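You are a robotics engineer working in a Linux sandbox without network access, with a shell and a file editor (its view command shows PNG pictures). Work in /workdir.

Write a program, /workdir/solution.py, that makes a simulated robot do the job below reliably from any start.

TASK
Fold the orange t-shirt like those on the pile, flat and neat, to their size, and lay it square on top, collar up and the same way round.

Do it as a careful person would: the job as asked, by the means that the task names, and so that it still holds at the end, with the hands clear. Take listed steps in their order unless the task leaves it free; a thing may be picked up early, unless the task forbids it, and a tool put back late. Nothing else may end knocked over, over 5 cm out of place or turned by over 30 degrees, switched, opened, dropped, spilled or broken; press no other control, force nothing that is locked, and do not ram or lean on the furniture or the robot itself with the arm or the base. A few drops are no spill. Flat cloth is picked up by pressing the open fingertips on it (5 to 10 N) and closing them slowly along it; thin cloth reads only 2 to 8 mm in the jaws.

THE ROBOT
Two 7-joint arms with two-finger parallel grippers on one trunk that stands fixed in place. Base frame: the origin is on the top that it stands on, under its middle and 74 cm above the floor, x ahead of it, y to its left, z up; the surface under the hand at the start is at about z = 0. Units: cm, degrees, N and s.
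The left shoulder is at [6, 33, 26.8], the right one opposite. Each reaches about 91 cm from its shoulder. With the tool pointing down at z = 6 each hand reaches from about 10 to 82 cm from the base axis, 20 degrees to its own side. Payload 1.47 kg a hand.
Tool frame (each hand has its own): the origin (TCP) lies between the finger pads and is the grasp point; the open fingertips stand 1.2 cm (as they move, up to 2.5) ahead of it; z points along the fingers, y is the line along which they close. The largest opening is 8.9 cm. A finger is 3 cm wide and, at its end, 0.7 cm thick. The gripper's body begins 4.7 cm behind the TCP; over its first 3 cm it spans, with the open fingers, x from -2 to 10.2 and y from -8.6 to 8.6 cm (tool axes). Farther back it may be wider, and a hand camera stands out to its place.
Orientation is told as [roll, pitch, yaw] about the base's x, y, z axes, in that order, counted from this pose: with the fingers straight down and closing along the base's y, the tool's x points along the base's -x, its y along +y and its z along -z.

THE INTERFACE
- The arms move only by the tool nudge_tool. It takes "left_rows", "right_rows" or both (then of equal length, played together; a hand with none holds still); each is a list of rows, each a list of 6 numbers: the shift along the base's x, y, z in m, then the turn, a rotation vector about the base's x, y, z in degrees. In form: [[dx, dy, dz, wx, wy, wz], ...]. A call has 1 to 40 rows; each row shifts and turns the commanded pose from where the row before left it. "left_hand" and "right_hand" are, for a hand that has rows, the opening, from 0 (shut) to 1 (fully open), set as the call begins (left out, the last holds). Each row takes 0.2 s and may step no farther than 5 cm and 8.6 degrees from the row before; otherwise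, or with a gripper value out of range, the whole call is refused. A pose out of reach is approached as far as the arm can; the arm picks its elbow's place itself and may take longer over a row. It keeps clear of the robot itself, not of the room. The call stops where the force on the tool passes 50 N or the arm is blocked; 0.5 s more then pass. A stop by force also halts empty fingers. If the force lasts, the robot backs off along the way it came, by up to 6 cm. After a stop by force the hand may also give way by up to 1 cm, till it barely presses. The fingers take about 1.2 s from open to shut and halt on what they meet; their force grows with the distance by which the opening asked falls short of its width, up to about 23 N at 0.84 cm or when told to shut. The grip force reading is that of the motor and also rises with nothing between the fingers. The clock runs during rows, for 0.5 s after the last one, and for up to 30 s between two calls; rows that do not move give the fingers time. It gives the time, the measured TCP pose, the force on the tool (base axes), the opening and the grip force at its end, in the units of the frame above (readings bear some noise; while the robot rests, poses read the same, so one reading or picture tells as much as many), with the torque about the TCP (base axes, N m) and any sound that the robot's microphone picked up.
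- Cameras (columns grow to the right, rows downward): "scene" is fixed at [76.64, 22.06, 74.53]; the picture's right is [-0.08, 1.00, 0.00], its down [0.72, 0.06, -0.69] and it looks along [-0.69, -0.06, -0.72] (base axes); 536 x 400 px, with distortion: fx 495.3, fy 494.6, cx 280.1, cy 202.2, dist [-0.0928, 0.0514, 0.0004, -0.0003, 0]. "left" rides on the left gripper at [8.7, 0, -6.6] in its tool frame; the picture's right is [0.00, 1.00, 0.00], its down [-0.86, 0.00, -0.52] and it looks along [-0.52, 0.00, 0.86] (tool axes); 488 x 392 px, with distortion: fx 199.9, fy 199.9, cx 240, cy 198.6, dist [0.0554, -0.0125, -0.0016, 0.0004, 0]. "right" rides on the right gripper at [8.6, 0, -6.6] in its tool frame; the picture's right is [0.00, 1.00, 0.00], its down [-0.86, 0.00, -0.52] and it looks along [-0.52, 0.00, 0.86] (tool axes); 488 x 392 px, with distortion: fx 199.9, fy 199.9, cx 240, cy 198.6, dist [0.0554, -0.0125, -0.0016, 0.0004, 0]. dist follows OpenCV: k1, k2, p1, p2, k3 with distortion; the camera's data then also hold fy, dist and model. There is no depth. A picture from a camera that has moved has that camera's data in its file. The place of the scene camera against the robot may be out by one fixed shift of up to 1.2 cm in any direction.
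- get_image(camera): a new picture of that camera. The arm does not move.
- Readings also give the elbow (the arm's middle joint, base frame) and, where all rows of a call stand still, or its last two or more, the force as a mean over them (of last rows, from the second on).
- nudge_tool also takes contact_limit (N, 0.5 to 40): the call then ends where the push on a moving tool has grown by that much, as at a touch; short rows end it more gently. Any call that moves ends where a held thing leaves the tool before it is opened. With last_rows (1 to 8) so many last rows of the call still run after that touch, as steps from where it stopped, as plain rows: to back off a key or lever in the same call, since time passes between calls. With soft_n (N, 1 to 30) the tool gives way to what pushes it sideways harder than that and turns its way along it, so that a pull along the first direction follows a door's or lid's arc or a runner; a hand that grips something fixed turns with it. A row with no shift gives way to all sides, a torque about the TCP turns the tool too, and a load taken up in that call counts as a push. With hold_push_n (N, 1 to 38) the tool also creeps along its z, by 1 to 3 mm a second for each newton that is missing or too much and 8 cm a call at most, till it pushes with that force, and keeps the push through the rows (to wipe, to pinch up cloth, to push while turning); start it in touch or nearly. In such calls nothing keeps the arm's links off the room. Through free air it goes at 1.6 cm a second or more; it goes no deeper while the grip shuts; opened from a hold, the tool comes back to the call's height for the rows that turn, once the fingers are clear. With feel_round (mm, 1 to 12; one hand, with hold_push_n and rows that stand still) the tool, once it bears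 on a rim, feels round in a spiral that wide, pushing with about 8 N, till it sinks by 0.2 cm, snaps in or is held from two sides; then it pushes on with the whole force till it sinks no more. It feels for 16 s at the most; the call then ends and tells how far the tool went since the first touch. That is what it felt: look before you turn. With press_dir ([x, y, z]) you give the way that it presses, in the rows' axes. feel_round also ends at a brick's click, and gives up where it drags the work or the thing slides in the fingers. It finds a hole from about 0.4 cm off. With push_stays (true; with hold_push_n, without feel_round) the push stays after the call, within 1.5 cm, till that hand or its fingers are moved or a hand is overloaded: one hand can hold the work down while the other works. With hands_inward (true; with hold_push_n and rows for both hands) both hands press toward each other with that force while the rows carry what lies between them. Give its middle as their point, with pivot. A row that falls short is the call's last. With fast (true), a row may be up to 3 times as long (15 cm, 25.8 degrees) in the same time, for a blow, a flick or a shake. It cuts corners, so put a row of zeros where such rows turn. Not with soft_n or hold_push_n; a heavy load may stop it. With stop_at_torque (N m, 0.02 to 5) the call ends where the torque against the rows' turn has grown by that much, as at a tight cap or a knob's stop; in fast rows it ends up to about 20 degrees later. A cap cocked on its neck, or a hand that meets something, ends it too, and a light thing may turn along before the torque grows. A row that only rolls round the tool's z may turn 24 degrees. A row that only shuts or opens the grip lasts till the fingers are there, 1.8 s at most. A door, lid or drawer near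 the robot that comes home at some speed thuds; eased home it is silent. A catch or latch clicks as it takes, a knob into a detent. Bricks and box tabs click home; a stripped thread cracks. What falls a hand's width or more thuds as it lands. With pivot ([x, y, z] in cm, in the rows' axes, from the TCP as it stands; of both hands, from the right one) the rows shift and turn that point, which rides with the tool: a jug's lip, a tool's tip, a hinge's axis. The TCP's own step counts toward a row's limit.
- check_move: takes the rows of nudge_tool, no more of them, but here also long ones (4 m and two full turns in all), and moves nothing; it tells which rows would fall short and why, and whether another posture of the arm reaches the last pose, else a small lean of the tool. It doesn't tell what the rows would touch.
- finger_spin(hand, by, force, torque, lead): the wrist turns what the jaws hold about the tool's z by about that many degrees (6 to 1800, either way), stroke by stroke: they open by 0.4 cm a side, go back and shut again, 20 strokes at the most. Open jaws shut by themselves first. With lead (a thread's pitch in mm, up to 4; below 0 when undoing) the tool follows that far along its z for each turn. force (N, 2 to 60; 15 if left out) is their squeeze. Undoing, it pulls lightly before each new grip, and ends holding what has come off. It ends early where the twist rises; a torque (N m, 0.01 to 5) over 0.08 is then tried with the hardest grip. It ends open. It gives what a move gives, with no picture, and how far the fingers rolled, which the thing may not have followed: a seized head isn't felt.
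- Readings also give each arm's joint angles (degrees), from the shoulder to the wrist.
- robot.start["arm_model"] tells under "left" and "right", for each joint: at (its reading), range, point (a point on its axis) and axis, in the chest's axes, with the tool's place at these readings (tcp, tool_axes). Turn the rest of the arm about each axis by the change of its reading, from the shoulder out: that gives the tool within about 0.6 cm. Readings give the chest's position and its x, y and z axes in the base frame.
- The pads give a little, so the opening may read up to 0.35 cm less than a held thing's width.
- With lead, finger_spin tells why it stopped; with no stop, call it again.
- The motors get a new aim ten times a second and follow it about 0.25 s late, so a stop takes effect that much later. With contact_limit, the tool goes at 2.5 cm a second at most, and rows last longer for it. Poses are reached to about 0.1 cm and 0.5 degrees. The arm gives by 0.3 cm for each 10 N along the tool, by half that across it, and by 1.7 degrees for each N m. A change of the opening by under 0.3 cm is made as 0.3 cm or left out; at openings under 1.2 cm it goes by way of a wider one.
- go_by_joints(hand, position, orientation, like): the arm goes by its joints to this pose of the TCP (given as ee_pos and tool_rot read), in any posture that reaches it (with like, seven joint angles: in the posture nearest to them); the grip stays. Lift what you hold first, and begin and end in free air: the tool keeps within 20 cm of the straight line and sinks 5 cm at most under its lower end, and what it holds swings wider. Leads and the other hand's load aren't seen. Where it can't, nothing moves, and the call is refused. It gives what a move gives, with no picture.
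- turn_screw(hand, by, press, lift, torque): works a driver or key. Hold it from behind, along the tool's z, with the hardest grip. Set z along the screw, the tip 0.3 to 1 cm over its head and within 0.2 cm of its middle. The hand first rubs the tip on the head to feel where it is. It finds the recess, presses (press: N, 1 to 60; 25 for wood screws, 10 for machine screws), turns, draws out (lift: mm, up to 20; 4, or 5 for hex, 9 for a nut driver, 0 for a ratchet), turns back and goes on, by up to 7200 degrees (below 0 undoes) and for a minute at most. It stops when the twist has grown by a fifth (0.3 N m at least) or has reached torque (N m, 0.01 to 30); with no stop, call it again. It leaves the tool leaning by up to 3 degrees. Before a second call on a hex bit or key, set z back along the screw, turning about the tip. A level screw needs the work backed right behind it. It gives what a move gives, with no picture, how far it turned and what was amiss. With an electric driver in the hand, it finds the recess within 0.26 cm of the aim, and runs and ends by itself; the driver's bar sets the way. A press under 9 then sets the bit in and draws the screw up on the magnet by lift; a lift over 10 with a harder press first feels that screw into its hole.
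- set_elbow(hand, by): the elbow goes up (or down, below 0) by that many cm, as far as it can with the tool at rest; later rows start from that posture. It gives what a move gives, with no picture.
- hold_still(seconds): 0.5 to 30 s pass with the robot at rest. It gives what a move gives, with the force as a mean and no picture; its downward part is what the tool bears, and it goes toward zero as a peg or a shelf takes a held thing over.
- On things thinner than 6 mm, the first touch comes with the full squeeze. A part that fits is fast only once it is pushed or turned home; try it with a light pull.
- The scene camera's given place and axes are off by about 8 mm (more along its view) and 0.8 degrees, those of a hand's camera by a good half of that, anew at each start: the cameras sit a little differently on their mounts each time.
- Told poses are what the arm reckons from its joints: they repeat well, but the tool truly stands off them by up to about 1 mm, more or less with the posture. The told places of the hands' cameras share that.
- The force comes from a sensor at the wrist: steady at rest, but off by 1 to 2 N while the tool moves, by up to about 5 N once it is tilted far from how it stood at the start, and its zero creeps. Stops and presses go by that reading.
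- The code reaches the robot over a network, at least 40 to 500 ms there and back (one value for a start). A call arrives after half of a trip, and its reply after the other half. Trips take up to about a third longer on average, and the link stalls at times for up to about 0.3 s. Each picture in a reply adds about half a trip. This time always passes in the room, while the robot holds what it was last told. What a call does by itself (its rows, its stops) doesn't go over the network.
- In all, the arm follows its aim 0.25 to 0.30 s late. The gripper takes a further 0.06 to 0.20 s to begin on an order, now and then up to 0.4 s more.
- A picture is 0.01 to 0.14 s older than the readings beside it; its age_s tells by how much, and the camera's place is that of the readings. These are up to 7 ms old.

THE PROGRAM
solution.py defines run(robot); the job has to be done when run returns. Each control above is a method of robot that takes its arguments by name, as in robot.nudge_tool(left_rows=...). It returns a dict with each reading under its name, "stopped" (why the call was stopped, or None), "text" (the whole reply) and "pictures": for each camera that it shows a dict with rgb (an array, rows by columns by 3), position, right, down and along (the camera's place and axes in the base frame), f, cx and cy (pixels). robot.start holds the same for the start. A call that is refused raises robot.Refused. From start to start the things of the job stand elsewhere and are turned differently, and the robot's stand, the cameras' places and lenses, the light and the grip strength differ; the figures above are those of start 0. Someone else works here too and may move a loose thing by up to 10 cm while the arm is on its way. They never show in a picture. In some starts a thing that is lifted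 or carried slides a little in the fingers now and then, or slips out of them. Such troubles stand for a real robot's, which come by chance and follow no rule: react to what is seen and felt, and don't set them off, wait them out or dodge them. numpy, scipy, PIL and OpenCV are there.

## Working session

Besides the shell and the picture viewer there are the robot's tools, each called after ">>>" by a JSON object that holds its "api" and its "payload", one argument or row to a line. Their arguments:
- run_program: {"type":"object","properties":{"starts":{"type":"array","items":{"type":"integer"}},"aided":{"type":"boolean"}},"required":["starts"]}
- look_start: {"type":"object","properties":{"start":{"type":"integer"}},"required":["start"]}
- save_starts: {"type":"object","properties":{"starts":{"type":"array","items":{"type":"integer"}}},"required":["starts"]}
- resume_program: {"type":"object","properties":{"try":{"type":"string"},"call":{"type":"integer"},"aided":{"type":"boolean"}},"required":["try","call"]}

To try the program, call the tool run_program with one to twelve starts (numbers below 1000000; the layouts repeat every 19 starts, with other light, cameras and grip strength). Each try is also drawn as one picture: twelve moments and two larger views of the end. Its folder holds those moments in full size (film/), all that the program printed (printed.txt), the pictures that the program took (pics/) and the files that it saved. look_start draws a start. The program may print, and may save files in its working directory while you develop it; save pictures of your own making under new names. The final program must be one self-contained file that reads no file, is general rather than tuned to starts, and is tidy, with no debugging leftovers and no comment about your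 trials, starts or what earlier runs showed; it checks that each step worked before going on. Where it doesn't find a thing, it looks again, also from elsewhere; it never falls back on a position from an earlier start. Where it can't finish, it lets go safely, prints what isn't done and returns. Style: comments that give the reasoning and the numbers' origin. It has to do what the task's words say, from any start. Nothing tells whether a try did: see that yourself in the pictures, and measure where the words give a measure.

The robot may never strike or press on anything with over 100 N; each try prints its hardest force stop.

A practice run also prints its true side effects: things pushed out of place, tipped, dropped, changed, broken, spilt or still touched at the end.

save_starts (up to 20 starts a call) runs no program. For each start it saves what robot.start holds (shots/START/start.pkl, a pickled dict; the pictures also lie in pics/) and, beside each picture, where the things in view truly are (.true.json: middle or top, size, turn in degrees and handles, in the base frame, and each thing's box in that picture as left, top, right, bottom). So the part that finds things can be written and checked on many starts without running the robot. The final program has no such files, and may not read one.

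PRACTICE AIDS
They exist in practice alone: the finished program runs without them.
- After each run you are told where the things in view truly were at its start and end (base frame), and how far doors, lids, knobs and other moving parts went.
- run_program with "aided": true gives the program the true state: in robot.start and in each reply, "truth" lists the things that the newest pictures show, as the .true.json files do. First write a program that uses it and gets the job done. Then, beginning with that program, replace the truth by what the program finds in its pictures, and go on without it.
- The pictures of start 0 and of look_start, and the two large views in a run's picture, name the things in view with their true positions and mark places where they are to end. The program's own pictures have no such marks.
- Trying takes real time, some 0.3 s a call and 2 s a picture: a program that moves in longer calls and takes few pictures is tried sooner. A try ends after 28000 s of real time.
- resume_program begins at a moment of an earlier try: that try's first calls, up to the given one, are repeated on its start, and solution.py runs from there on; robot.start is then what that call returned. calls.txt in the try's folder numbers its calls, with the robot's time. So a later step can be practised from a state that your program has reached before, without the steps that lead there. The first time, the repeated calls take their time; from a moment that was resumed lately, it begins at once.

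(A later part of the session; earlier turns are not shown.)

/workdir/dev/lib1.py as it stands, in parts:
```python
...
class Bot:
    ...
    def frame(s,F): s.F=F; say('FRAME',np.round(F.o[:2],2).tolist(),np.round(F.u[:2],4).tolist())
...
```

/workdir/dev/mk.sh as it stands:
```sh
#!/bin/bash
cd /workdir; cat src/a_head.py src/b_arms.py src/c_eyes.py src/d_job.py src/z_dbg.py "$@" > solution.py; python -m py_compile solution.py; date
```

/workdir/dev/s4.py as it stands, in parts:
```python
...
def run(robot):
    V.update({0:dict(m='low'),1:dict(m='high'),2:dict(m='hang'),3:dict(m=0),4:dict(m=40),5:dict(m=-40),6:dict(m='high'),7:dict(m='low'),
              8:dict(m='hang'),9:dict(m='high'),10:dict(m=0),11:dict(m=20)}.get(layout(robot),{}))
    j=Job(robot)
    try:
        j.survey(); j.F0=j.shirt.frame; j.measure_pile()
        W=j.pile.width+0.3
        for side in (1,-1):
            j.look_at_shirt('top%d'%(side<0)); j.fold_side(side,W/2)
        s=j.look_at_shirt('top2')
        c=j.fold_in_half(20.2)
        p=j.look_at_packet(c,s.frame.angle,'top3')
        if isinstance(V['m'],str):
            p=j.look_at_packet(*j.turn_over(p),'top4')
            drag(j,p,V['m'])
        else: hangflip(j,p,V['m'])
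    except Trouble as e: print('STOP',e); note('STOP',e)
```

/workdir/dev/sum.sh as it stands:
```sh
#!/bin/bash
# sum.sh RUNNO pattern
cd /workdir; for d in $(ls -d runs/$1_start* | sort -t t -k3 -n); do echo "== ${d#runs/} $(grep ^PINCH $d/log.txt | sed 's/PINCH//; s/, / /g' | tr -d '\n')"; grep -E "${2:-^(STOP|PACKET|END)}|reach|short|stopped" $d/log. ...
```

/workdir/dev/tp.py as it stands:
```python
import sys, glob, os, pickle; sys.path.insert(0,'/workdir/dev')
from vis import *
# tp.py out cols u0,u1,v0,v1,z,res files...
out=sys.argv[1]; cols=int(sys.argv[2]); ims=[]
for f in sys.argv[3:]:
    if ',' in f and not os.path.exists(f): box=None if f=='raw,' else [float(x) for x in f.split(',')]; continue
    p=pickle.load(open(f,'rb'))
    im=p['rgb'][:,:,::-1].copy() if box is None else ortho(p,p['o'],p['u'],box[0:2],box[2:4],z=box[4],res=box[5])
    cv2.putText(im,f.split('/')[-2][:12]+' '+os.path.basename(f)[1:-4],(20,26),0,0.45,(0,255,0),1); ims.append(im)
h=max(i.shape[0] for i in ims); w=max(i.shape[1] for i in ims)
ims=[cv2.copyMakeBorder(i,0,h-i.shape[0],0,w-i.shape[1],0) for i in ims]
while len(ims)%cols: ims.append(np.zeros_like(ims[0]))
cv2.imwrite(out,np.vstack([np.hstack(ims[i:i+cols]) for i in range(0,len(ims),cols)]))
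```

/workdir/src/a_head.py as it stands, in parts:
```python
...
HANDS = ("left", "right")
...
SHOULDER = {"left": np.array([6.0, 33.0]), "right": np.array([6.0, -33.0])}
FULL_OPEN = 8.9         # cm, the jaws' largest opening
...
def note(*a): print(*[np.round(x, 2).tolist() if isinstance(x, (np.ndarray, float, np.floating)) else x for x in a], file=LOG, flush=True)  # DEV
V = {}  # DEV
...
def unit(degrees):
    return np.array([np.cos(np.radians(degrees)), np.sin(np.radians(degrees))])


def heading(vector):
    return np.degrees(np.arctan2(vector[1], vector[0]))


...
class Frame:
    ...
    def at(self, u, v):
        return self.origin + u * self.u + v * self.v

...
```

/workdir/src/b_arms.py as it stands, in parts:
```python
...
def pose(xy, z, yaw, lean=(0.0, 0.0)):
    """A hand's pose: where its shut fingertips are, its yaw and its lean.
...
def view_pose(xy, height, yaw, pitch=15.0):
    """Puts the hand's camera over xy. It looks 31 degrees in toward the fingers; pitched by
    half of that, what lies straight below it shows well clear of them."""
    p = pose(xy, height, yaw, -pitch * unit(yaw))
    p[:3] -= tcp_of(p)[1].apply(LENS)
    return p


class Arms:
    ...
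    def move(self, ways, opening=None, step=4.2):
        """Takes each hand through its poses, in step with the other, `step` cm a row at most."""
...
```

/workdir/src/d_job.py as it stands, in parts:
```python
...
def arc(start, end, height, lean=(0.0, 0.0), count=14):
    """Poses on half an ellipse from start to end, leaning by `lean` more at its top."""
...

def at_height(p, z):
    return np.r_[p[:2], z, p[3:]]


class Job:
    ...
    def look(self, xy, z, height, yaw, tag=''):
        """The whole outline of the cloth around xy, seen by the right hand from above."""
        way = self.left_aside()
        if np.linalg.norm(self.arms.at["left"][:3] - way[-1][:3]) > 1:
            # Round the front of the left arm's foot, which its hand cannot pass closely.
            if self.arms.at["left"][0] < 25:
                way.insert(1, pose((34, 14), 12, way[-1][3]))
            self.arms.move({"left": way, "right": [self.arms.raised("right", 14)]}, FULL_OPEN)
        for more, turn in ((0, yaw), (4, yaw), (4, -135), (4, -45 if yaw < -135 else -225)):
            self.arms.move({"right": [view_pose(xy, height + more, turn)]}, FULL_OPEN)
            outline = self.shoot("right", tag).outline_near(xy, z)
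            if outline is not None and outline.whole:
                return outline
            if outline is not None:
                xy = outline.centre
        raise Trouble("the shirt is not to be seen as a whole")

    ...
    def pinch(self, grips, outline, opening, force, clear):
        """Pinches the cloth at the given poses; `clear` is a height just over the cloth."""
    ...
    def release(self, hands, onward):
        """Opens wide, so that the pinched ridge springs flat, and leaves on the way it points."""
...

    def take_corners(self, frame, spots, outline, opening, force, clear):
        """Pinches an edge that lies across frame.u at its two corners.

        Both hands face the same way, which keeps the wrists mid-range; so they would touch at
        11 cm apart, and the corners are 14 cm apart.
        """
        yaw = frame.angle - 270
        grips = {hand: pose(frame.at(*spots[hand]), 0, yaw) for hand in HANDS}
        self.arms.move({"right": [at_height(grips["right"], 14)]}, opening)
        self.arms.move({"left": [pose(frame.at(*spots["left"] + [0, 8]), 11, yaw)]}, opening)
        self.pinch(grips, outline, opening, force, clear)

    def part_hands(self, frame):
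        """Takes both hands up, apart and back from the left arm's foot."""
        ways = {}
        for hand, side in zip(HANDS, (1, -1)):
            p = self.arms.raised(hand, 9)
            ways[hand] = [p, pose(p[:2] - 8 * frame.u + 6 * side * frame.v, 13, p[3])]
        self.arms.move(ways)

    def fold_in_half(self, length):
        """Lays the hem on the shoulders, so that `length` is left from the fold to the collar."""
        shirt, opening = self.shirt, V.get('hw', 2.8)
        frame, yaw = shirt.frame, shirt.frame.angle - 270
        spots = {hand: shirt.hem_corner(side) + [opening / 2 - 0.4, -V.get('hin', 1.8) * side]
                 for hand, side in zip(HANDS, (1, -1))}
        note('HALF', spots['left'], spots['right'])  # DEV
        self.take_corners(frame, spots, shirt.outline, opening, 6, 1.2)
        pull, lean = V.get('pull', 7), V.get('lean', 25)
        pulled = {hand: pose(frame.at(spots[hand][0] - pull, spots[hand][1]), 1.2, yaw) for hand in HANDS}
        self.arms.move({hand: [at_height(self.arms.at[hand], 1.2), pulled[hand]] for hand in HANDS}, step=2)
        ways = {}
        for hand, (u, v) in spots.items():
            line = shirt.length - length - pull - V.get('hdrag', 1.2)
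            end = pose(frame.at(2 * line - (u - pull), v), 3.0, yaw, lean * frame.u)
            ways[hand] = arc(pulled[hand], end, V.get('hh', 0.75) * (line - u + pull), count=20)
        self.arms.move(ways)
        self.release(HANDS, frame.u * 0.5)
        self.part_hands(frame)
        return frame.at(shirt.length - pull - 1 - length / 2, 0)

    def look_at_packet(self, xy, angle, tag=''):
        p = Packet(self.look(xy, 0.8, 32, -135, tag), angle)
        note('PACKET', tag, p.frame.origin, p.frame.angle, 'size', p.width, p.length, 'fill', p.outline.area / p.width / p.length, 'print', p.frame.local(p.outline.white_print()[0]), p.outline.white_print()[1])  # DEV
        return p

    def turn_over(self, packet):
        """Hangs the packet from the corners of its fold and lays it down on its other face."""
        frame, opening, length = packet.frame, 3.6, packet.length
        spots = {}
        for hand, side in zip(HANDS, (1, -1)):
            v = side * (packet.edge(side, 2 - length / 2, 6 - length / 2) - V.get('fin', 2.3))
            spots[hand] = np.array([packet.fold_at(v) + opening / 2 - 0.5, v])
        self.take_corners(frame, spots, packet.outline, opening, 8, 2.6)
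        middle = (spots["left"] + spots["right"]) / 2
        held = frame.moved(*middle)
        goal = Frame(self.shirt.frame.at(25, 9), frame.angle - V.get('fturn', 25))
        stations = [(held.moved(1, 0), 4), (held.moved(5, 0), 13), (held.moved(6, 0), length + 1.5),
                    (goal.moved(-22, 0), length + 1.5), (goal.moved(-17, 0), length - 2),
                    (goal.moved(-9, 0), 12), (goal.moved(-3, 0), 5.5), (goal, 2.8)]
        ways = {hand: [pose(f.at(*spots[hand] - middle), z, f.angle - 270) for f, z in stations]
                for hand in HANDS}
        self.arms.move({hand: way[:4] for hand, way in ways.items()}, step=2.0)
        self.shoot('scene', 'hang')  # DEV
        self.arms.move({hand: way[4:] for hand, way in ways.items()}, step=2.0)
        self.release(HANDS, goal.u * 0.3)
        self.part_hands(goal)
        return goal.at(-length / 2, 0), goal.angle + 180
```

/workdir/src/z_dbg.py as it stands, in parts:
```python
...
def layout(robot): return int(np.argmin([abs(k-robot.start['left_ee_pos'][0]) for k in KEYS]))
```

View /workdir/tmp/a.png

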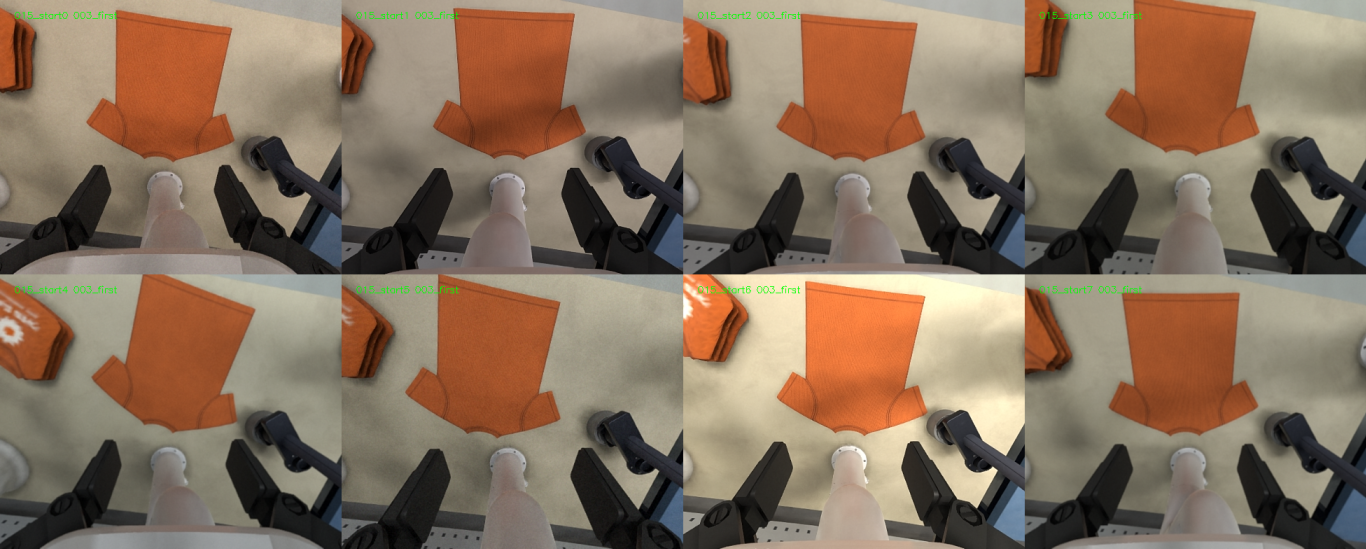

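View /workdir/tmp/b.png

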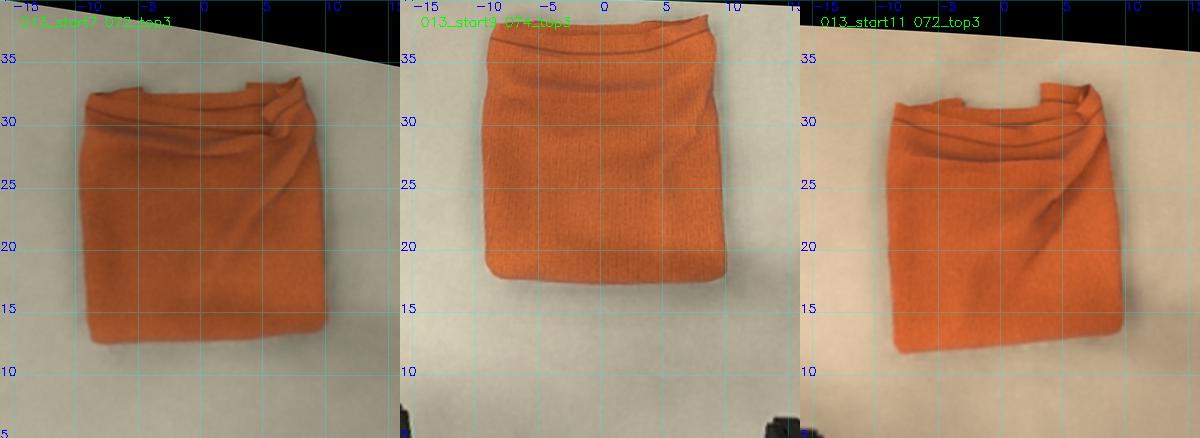

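```bash
cd /workdir && for s in 7 9 11 1; do echo == $s; grep -A200 'top2' runs/013_start$s/log.txt | grep -E '^     r|^SHIRT' | cut -c1-140 | head -12; done; for s in 0 1 2 3 4 5 6 7 8 9 10 11; do grep 'SHIRT top2' runs/015_start$s/log.txt | cut -c1-150; done
```

```text
== 7
SHIRT top2 [48.7, 5.19] 146.15 len 39.15 edges- [9.2, 9.1, 8.88, 8.8, 8.6] edges+ [9.2, 9.22, 8.98, 8.65, 8.47]
     r [41.0, -3.7, 13.0, 36.0, -0.3, -0.4] F [-0.2, -0.5, 0.1] w 2.76 g 0.1 q [139, -35, -90, 123, -40, 63, -146]
     r [44.0, -0.2, 8.1, 36.6, 0.2, 0.2] F [-0.6, -0.1, -0.3] w 2.76 g 0.1 q [155, -41, -106, 116, -47, 59, -143]
     r [44.0, -0.3, 3.2, 36.1, -0.3, 0.2] F [-0.5, -0.3, -0.3] w 2.76 g 0.1 q [160, -44, -113, 117, -51, 54, -141]
     r [44.0, -0.3, 1.2, 36.0, 0.1, -0.2] F [-0.4, 0.0, 0.2] w 2.76 g 0.0 q [162, -46, -116, 117, -54, 53, -139]
     r [44.0, -0.2, 0.3, 36.1, 0.0, 0.1] F [-2.7, -1.2, 7.0] w 2.8 g 0.4 q [162, -47, -117, 117, -55, 52, -138]
     r [44.0, -0.1, 0.4, 36.2, 0.2, 0.3] F [0.1, 0.7, 5.2] w 0.35 g 27.4 q [162, -47, -117, 117, -55, 52, -138]
     r [44.0, -0.1, 0.4, 36.2, 0.3, 0.3] F [0.1, 0.6, 5.2] w 0.35 g 27.8 q [162, -47, -117, 117, -55, 52, -138]
     r [49.8, -4.5, 0.8, 36.1, 0.0, -0.4] F [-0.1, 1.0, -0.3] w 0.32 g 28.2 q [158, -49, -117, 112, -55, 55, -147]
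     r [21.0, 15.1, 3.1, 36.2, -16.7, 11.1] F [-0.1, 0.2, 0.0] w 0.32 g 28.0 q [175, -62, -104, 120, -55, 49, -116]
     r [21.0, 15.1, 3.0, 36.2, -16.7, 11.0] F [0.0, 0.1, -0.2] w 4.97 g 0.1 q [175, -62, -104, 120, -55, 49, -116]
     r [19.8, 15.9, 5.0, 36.2, -16.6, 11.0] F [-0.2, -0.1, -0.3] w 4.97 g 0.0 q [175, -66, -99, 119, -59, 55, -112]
== 9
SHIRT top2 [48.03, -0.73] 138.3 len 39.23 edges- [8.71, 8.87, 8.86, 8.71, 8.43] edges+ [8.86, 8.99, 8.97, 8.81, 8.8]
     r [39.6, -8.1, 12.7, 28.3, -0.2, -0.2] F [0.4, 0.0, -0.3] w 2.75 g 0.1 q [51, -3, -14, 134, -1, 49, -170]
     r [43.2, -5.3, 8.0, 28.3, 0.0, 0.1] F [0.4, -0.1, 0.0] w 2.75 g 0.1 q [50, 9, -14, 128, 3, 42, -174]
     r [43.0, -5.3, 3.2, 28.3, 0.0, 0.1] F [0.4, 0.1, 0.2] w 2.75 g 0.0 q [49, 14, -12, 130, 5, 35, -175]
     r [43.0, -5.3, 1.2, 28.4, -0.2, -0.2] F [1.0, 0.1, 0.0] w 2.75 g 0.1 q [48, 18, -11, 129, 6, 32, -176]
     r [43.1, -5.2, 0.4, 28.4, -0.2, -0.0] F [-1.4, -1.0, 6.1] w 2.75 g 0.4 q [47, 19, -10, 129, 6, 31, -176]
     r [43.2, -5.1, 0.4, 28.4, 0.1, -0.0] F [0.7, 0.8, 5.4] w 0.33 g 26.8 q [47, 19, -10, 129, 6, 31, -175]
     r [43.2, -5.1, 0.4, 28.4, 0.1, -0.0] F [0.6, 0.7, 5.4] w 0.33 g 28.3 q [47, 19, -10, 129, 6, 31, -175]
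     r [45.9, -8.0, 0.9, 28.4, -0.1, -0.3] F [0.6, 0.6, 0.1] w 0.29 g 28.3 q [30, 19, 1, 128, -1, 32, -175]
     r [19.8, 15.4, 3.0, 28.1, -26.3, 23.2] F [1.1, 0.0, 0.4] w 0.29 g 27.7 q [5, 36, 57, 130, 11, 23, -163]
     r [19.8, 15.3, 2.9, 28.1, -26.3, 23.2] F [0.2, 0.3, 0.5] w 4.95 g 0.0 q [5, 36, 57, 130, 11, 23, -163]
     r [18.7, 16.3, 4.9, 28.1, -26.2, 23.1] F [0.3, 0.2, -0.1] w 4.99 g 0.1 q [3, 35, 61, 130, 8, 24, -158]
== 11
SHIRT top2 [47.33, 1.81] 140.08 len 39.48 edges- [8.93, 9.16, 9.24, 9.14, 8.98] edges+ [8.64, 8.85, 8.78, 8.52, 8.54]
     r [39.2, -5.7, 12.7, 30.1, -0.1, 0.0] F [-0.2, -0.4, 0.2] w 2.77 g 0.0 q [44, -1, -4, 132, 0, 49, -170]
     r [42.1, -2.8, 8.0, 30.1, -0.2, -0.0] F [-0.6, 0.1, 0.4] w 2.77 g 0.2 q [44, 10, -4, 126, 1, 43, -171]
     r [42.2, -2.9, 3.2, 30.1, 0.3, -0.2] F [0.0, -0.5, 0.9] w 2.77 g 0.1 q [46, 15, -6, 128, 2, 35, -172]
     r [42.1, -2.9, 1.3, 30.1, -0.1, 0.2] F [-0.4, -0.2, 0.3] w 2.77 g 0.2 q [45, 18, -5, 128, 3, 32, -173]
     r [42.1, -2.8, 0.4, 30.2, -0.1, 0.4] F [-1.5, -1.4, 5.4] w 2.81 g 0.5 q [45, 19, -5, 128, 4, 31, -173]
     r [42.3, -2.7, 0.4, 30.2, 0.1, 0.6] F [-0.4, 0.3, 5.8] w 0.33 g 27.6 q [45, 19, -5, 128, 4, 31, -173]
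     r [42.3, -2.7, 0.4, 30.2, 0.1, 0.6] F [-0.3, 0.5, 5.9] w 0.33 g 27.9 q [45, 19, -5, 128, 4, 31, -173]
     r [47.4, -7.5, 0.9, 29.9, -0.3, -0.5] F [0.1, 0.2, 0.2] w 0.33 g 27.6 q [26, 21, 5, 124, -3, 34, -175]
     r [20.6, 15.1, 3.0, 30.3, -15.1, 12.9] F [0.1, -0.5, 0.3] w 0.33 g 27.6 q [30, 23, 36, 127, 11, 28, -155]
     r [20.7, 15.1, 3.0, 30.3, -15.2, 12.8] F [-0.4, -0.6, 0.1] w 4.95 g 0.0 q [30, 23, 36, 127, 11, 28, -155]
     r [19.5, 16.0, 4.9, 30.3, -15.2, 12.8] F [-0.3, -0.4, 0.1] w 4.95 g 0.1 q [31, 21, 38, 126, 11, 31, -153]
== 1
SHIRT top2 [47.01, 1.8] 142.96 len 39.44 edges- [8.81, 8.88, 8.83, 8.73, 8.44] edges+ [8.47, 8.76, 8.68, 8.38, 8.09]
     r [38.9, -6.5, 13.1, 45.0, 0.1, 0.1] F [-0.2, 0.1, 0.2] w 2.8 g 0.0 q [111, -11, -70, 133, -14, 51, -175]
     r [42.2, -3.0, 8.0, 45.0, -0.0, 0.1] F [-0.1, 0.1, 0.2] w 2.8 g 0.1 q [154, -25, -111, 125, -31, 49, -162]
     r [42.2, -3.1, 3.2, 44.9, -0.1, -0.1] F [0.1, 0.2, 0.1] w 2.8 g 0.1 q [155, -38, -112, 124, -47, 49, -152]
     r [42.2, -3.1, 1.1, 45.0, -0.1, -0.1] F [-0.6, 0.1, 0.2] w 2.8 g 0.0 q [157, -40, -116, 124, -50, 48, -150]
     r [42.2, -3.0, 0.4, 45.1, -0.1, -0.0] F [-1.6, -1.3, 6.4] w 2.8 g 0.8 q [158, -41, -117, 124, -52, 47, -149]
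     r [42.2, -2.8, 0.4, 44.9, 0.4, 0.5] F [-0.7, 1.9, 5.5] w 0.36 g 27.9 q [158, -40, -117, 125, -52, 46, -148]
     r [42.2, -2.8, 0.4, 44.9, 0.4, 0.5] F [-0.6, 1.9, 5.5] w 0.36 g 27.8 q [158, -40, -117, 125, -52, 46, -148]
     r [45.4, -5.8, 0.9, 44.8, -0.1, -0.3] F [0.0, 1.1, 0.0] w 0.36 g 27.5 q [153, -44, -115, 122, -54, 51, -153]
     r [17.4, 15.7, 3.0, 45.4, -16.1, 11.9] F [0.1, 0.4, 0.1] w 0.36 g 27.8 q [175, -74, -98, 122, -69, 57, -114]
     r [17.4, 15.7, 3.0, 45.3, -16.0, 11.8] F [-0.3, 0.1, 0.0] w 4.96 g 0.1 q [175, -74, -98, 122, -69, 57, -114]
     r [16.8, 16.1, 3.5, 45.2, -16.3, 12.0] F [-0.3, 0.0, 0.0] w 5.0 g 0.0 q [175, -86, -91, 121, -78, 69, -110]
SHIRT top2 [46.3, 2.33] 139.39 len 39.32 edges- [8.78, 8.92, 8.92, 8.87, 8.63] edges+ [8.57, 8.64, 8.59, 8.42, 8.27]
SHIRT top2 [47.09, 1.94] 142.83 len 39.42 edges- [8.85, 8.98, 8.93, 8.85, 8.54] edges+ [8.45, 8.66, 8.58, 8.28, 8.05]
SHIRT top2 [46.0, 1.21] 139.68 len 39.52 edges- [8.78, 9.07, 9.1, 9.18, 9.25] edges+ [7.53, 7.93, 8.31, 8.3, 8.44]
SHIRT top2 [49.37, 2.16] 139.0 len 39.2 edges- [8.71, 8.78, 8.8, 8.62, 8.4] edges+ [8.76, 9.01, 8.93, 8.69, 8.6]
SHIRT top2 [43.57, -3.2] 128.67 len 39.14 edges- [8.86, 8.87, 8.85, 8.71, 8.37] edges+ [8.64, 8.97, 8.91, 8.46, 8.2]
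SHIRT top2 [45.69, 1.24] 141.09 len 39.51 edges- [8.71, 8.81, 8.73, 8.68, 8.43] edges+ [8.86, 8.86, 8.69, 8.4, 8.24]
SHIRT top2 [48.72, 5.57] 146.61 len 39.2 edges- [8.63, 8.74, 8.87, 8.72, 8.38] edges+ [8.67, 8.81, 8.83, 8.51, 8.4]
SHIRT top2 [49.13, 0.41] 134.6 len 39.33 edges- [8.62, 8.68, 8.67, 8.58, 8.25] edges+ [8.66, 8.77, 8.67, 8.47, 8.32]
SHIRT top2 [48.25, -0.44] 138.4 len 39.3 edges- [8.76, 8.77, 8.73, 8.7, 8.48] edges+ [8.48, 8.55, 8.52, 8.31, 8.2]
SHIRT top2 [50.23, 2.69] 141.17 len 39.39 edges- [8.64, 8.75, 8.79, 8.63, 8.41] edges+ [8.63, 8.77, 8.68, 8.54, 8.38]
SHIRT top2 [47.03, 1.31] 139.02 len 39.45 edges- [9.19, 9.13, 8.99, 9.03, 8.86] edges+ [8.68, 8.84, 8.76, 8.53, 8.45]
```

```bash
cd /workdir && python - <<'E'
import re
s=open('src/d_job.py').read()
s=s.replace('''        for more, turn in ((0, yaw), (4, yaw), (4, -135), (4, -45 if yaw < -135 else -225)):
            self.arms.move({"right": [view_pose(xy, height + more, turn)]}, FULL_OPEN)
''','''        for turn in (yaw, yaw, -135, -45 if yaw < -135 else -225):
            # The picture reaches farther on the fingers' side, so the camera stands a little back.
            self.arms.move({"right": [view_pose(xy - 0.11 * height * unit(turn), height, turn)]}, FULL_OPEN)
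''')
a=s.index('    def take_corners'); b=s.index('    def part_hands')
s=s[:a]+'''    def take_corners(self, frame, spots, outline, opening, force, clear):
        """Pinches an edge that lies across frame.u at its two corners, and returns the toes.

        The hands stand back to back, since a camera would touch the other hand. The right wrist
        may not turn that far; the jaws then toe in toward the corner's diagonal.
        """
        toe = frame.angle - 90 - right_yaw(frame.angle - 90, frame.at(*spots["right"]))
        toes = {"left": toe * V.get('ltoe', 0), "right": -toe}
        grips = {hand: pose(frame.at(*spots[hand]), 0, frame.angle + BACK_TO_BACK[hand] + toes[hand])
                 for hand in HANDS}
        note('TOE', toe)  # DEV
        self.arms.move({"right": [at_height(grips["right"], 14)]}, opening)
        self.arms.move({"left": [pose(frame.at(*spots["left"] + [0, 8]), 11, grips["left"][3])]}, opening)
        self.pinch(grips, outline, opening, force, clear)
        return toes

'''+s[b:]
s=s.replace('''def at_height(p, z):''','''BACK_TO_BACK = {"left": -270, "right": -90}


def right_yaw(wanted, xy):
    """The yaw nearest to the wanted one that keeps the right wrist 17 degrees off its stop."""
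    return min(wanted, heading(xy - SHOULDER["right"]) - 22)


def corner_pose(hand, frame, uv, z, toe=0.0, lean=0.0):
    xy, yaw = frame.at(*uv), frame.angle + BACK_TO_BACK[hand] + toe
    lean = lean * frame.u
    # The wrist is 20 cm up the tool.
    return pose(xy, z, right_yaw(yaw, xy - 20 * np.radians(lean)) if hand == "right" else yaw, lean)


def at_height(p, z):''')
a=s.index('        self.take_corners(frame, spots, shirt.outline'); b=s.index('    def look_at_packet')
s=s[:a]+'''        toes = self.take_corners(frame, spots, shirt.outline, opening, 6, 1.2)
        pull, lean = V.get('pull', 0), V.get('lean', 40)
        pulled = {hand: corner_pose(hand, frame, spots[hand] - [pull, 0], 1.2, toes[hand]) for hand in HANDS}
        self.arms.move({hand: [at_height(self.arms.at[hand], 1.2), pulled[hand]] for hand in HANDS}, step=2)
        ways = {}
        for hand, (u, v) in spots.items():
            line = shirt.length - length - pull - V.get('hdrag', 0.8)
            end = corner_pose(hand, frame, (2 * line - (u - pull), v), V.get('hz', 3.3), -toes[hand], lean)
            ways[hand] = arc(pulled[hand], end, V.get('hh', 0.75) * (line - u + pull), count=20)
        self.arms.move(ways)
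        self.release(HANDS, frame.u * 0.5)
        self.part_hands(frame)
        return frame.at(shirt.length - pull - 1 - length / 2, 0)

'''+s[b:]
s=s.replace("frame, yaw = shirt.frame, shirt.frame.angle - 270\n","frame = shirt.frame\n")
s=s.replace('''        self.take_corners(frame, spots, packet.outline, opening, 8, 2.6)''','''        toes = self.take_corners(frame, spots, packet.outline, opening, 8, 2.6)''')
s=s.replace('''        ways = {hand: [pose(f.at(*spots[hand] - middle), z, f.angle - 270) for f, z in stations]''','''        ways = {hand: [corner_pose(hand, f, spots[hand] - middle, z, toes[hand] * (z < 5 and f is not goal)) for f, z in stations]''')
s=s.replace("ways[hand] = [p, pose(p[:2] - 8 * frame.u + 6 * side * frame.v, 13, p[3])]","ways[hand] = [p, pose(p[:2] - 8 * frame.u + 6 * side * frame.v, 13, p[3] - 20 * (side < 0))]")
open('src/d_job.py','w').write(s)
s=open('dev/s4.py').read()
a=s.index('    V.update'); b=s.index('    j=Job')
s=s[:a]+'''    V.update({0:dict(m='high'),1:dict(m=0,ltoe=1),2:dict(m='hang'),3:dict(m=40,pull=4,lean=30),4:dict(m=40),5:dict(m=-40),6:dict(m='high'),7:dict(m='low'),
              8:dict(m='hang'),9:dict(m='high'),10:dict(m=0),11:dict(m=20)}.get(layout(robot),{}))
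'''+s[b:]
s=s.replace('fold_in_half(20.2)','fold_in_half(20.6)')
open('dev/s4.py','w').write(s)
E
dev/mk.sh dev/s4.py
```

```text
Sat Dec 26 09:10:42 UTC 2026
```

>>> {"api": "run_program", "payload": {
  "starts": [0,1,3,7],
  "aided": true
}}

```text
start 0: the program ran to its end; ended at 205 s after 98 calls; force stops 0; side effects: od tee is still touched; picture: runs/016_start0/film.png
truly, at the start (base frame, cm): orange t-shirt middle [30.0, 15.9, 0.2], its own corners (two of the hem, then the upper outer ends) [[55.3, 13.5, 0.2], [35.2, -8.9, 0.3], [7.1, 5.6, 0.3], [37.8, 39.8, 0.3]], the middle of its top edge [16.6, 28.0, 0.2], 100% lying open; folded orange t-shirt middle [65.9, 45.1, 5.1], turned 34.0 degrees; folded orange t-shirt middle [65.8, 45.6, 3.0], turned 35.0 degrees; folded orange t-shirt middle [65.8, 44.7, 1.0], turned 33.0 degrees
truly, at the end (base frame, cm): orange t-shirt middle [32.9, 25.5, 7.0], its own corners (two of the hem, then the upper outer ends) [[42.2, 25.5, 0.5], [29.0, 20.8, 0.3], [35.4, 27.7, 3.1], [30.2, 24.2, 4.7]], the middle of its top edge [35.5, 18.8, 0.2], 17% lying open
STOP stopped in row 8 (left hand): the arm was blocked (forearm on something outside); the commanded pose is now the measured one

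start 1: the program ran to its end; ended at 177 s after 91 calls; force stops 0; side effects: none; picture: runs/016_start1/film.png
truly, at the start (base frame, cm): orange t-shirt middle [30.2, 14.2, 0.2], its own corners (two of the hem, then the upper outer ends) [[55.7, 13.8, 0.2], [37.4, -10.2, 0.3], [8.2, 2.1, 0.3], [36.2, 38.7, 0.3]], the middle of its top edge [15.9, 25.2, 0.2], 100% lying open; folded orange t-shirt middle [66.7, 46.0, 5.1], turned 20.0 degrees; folded orange t-shirt middle [67.0, 46.4, 3.0], turned 21.0 degrees; folded orange t-shirt middle [66.7, 45.6, 1.0], turned 18.0 degrees; hard hat middle [46.6, 87.7, 7.0], turned 125.0 degrees
truly, at the end (base frame, cm): orange t-shirt middle [66.4, 46.0, 7.8], its own corners (two of the hem, then the upper outer ends) [[56.2, 51.0, 4.8], [69.8, 51.7, 6.2], [61.4, 48.5, 7.4], [68.4, 50.2, 8.1]], the middle of its top edge [62.3, 54.1, 8.4], 29% lying open; folded orange t-shirt middle [66.7, 46.0, 5.1], turned 20.0 degrees; folded orange t-shirt middle [67.0, 46.4, 3.0], turned 21.0 degrees; folded orange t-shirt middle [66.7, 45.6, 1.0], turned 18.0 degrees

start 3: the program ran to its end; ended at 188 s after 91 calls; force stops 0; side effects: none; picture: runs/016_start3/film.png
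truly, at the start (base frame, cm): orange t-shirt middle [33.3, 15.7, 0.2], its own corners (two of the hem, then the upper outer ends) [[58.6, 13.3, 0.2], [38.5, -9.2, 0.3], [10.4, 5.3, 0.3], [41.2, 39.6, 0.3]], the middle of its top edge [19.9, 27.8, 0.2], 100% lying open; folded orange t-shirt middle [68.2, 40.9, 5.1], turned 26.0 degrees; folded orange t-shirt middle [68.3, 41.4, 3.0], turned 27.0 degrees; folded orange t-shirt middle [68.1, 40.5, 1.0], turned 25.0 degrees; hard hat middle [46.7, 87.7, 7.0], turned 125.0 degrees
truly, at the end (base frame, cm): orange t-shirt middle [68.2, 41.1, 7.9], its own corners (two of the hem, then the upper outer ends) [[59.3, 45.9, 6.3], [67.7, 48.8, 6.3], [63.2, 42.3, 7.9], [70.5, 45.7, 8.6]], the middle of its top edge [65.0, 50.1, 8.9], 26% lying open; folded orange t-shirt middle [68.2, 40.9, 5.1], turned 26.0 degrees; folded orange t-shirt middle [68.3, 41.4, 3.0], turned 27.0 degrees; folded orange t-shirt middle [68.1, 40.5, 1.0], turned 25.0 degrees

start 7: the program ran to its end; ended at 225 s after 98 calls; force stops 0; side effects: od tee is still touched; picture: runs/016_start7/film.png
truly, at the start (base frame, cm): orange t-shirt middle [31.2, 16.9, 0.2], its own corners (two of the hem, then the upper outer ends) [[56.6, 17.8, 0.2], [39.6, -7.1, 0.3], [9.9, 3.6, 0.3], [35.9, 41.6, 0.3]], the middle of its top edge [16.3, 27.1, 0.2], 100% lying open; folded orange t-shirt middle [63.0, 44.6, 5.1], turned 65.0 degrees; folded orange t-shirt middle [62.4, 44.7, 3.0], turned 66.0 degrees; folded orange t-shirt middle [62.7, 44.0, 1.0], turned 64.0 degrees
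truly, at the end (base frame, cm): orange t-shirt middle [31.4, 26.0, 4.3], its own corners (two of the hem, then the upper outer ends) [[41.4, 25.0, 0.4], [27.9, 17.1, 0.5], [33.3, 27.2, 2.3], [30.8, 22.8, 1.3]], the middle of its top edge [37.4, 18.0, 0.2], 25% lying open; folded orange t-shirt middle [63.0, 44.6, 5.1], turned 65.0 degrees
STOP stopped in row 12 (left hand): the arm was blocked (forearm on something outside); the commanded pose is now the measured one
```

```bash
cd /workdir && dev/sum.sh 016 '^(STOP|PACKET|END|TOE)'; python dev/tp.py tmp/a.png 4 5,42,-16,16,0.8,0.1 runs/016_start{0,1,3,7}/*top3.pkl 0,37,-10,27,0.8,0.1 runs/016_start{0,7}/*top4.pkl -16,16,-16,16,7.5,0.1 runs/016_start{1,3}/*_end.pkl;  python dev/tp.py tmp/b.png 4 raw, runs/016_start{1,3}/*{hangR,over,laid,endR}.pkl; ls runs/016_start1/*.pkl | tail -8
```

```text
== 016_start0  [0.33 0.4] [0.43 0.36] [0.4 0.26] [0.56 0.73] [0.76]
TOE 29.5
PACKET top3 [24.14, 21.16] 139.78 size 18.32 19.61 fill 0.92 print [-0.13, 0.05] 0.0
TOE 6.18
PACKET top4 [36.06, 19.27] 292.61 size 19.76 20.83 fill 0.86 print [-1.11, 0.08] 28.6200008392334
[98] t=205.0 real=625 rows=22 open=None {} stopped in row 8 (left hand): the arm was blocked (forearm on something outside); the commanded pose is now the measured one
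STOP stopped in row 8 (left hand): the arm was blocked (forearm on something outside); the commanded pose is now the measured one
== 016_start1  [0.24 0.36] [0.36 0.28] [0.4 0.32] [0.36]
TOE 35.12
PACKET top3 [23.98, 19.27] 146.56 size 18.99 19.55 fill 0.91 print [-0.35, 0.02] 0.0
END u -10.61 11.15 v -10.58 9.95
== 016_start3  [0.36 0.4] [0.36 0.4] [0.36 0.4] [0.36]
TOE 32.45
PACKET top3 [30.45, 18.94] 140.81 size 18.98 19.52 fill 0.91 print [-0.38, 0.13] 0.0
END u -10.6 11.3 v -8.63 9.16
== 016_start7  [0.45 0.38] [0.28 0.35] [0.35 0.32] [0.56 0.63] [0.77]
TOE 37.95
PACKET top3 [23.74, 21.52] 145.86 size 19.17 20.07 fill 0.89 print [-0.37, 0.14] 0.0
TOE 12.89
PACKET top4 [35.91, 20.77] 298.55 size 19.99 20.12 fill 0.89 print [-1.17, -0.72] 28.040000915527344
[98] t=224.4 real=726 rows=17 open=None {} stopped in row 12 (left hand): the arm was blocked (forearm on something outside); the commanded pose is now the measured one
STOP stopped in row 12 (left hand): the arm was blocked (forearm on something outside); the commanded pose is now the measured one
runs/016_start1/p059_hover.pkl
runs/016_start1/p071_top3.pkl
runs/016_start1/p075_hover.pkl
runs/016_start1/p082_hangR.pkl
runs/016_start1/p084_over.pkl
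runs/016_start1/p086_laid.pkl
runs/016_start1/p090_end.pkl
runs/016_start1/p091_endR.pkl
```

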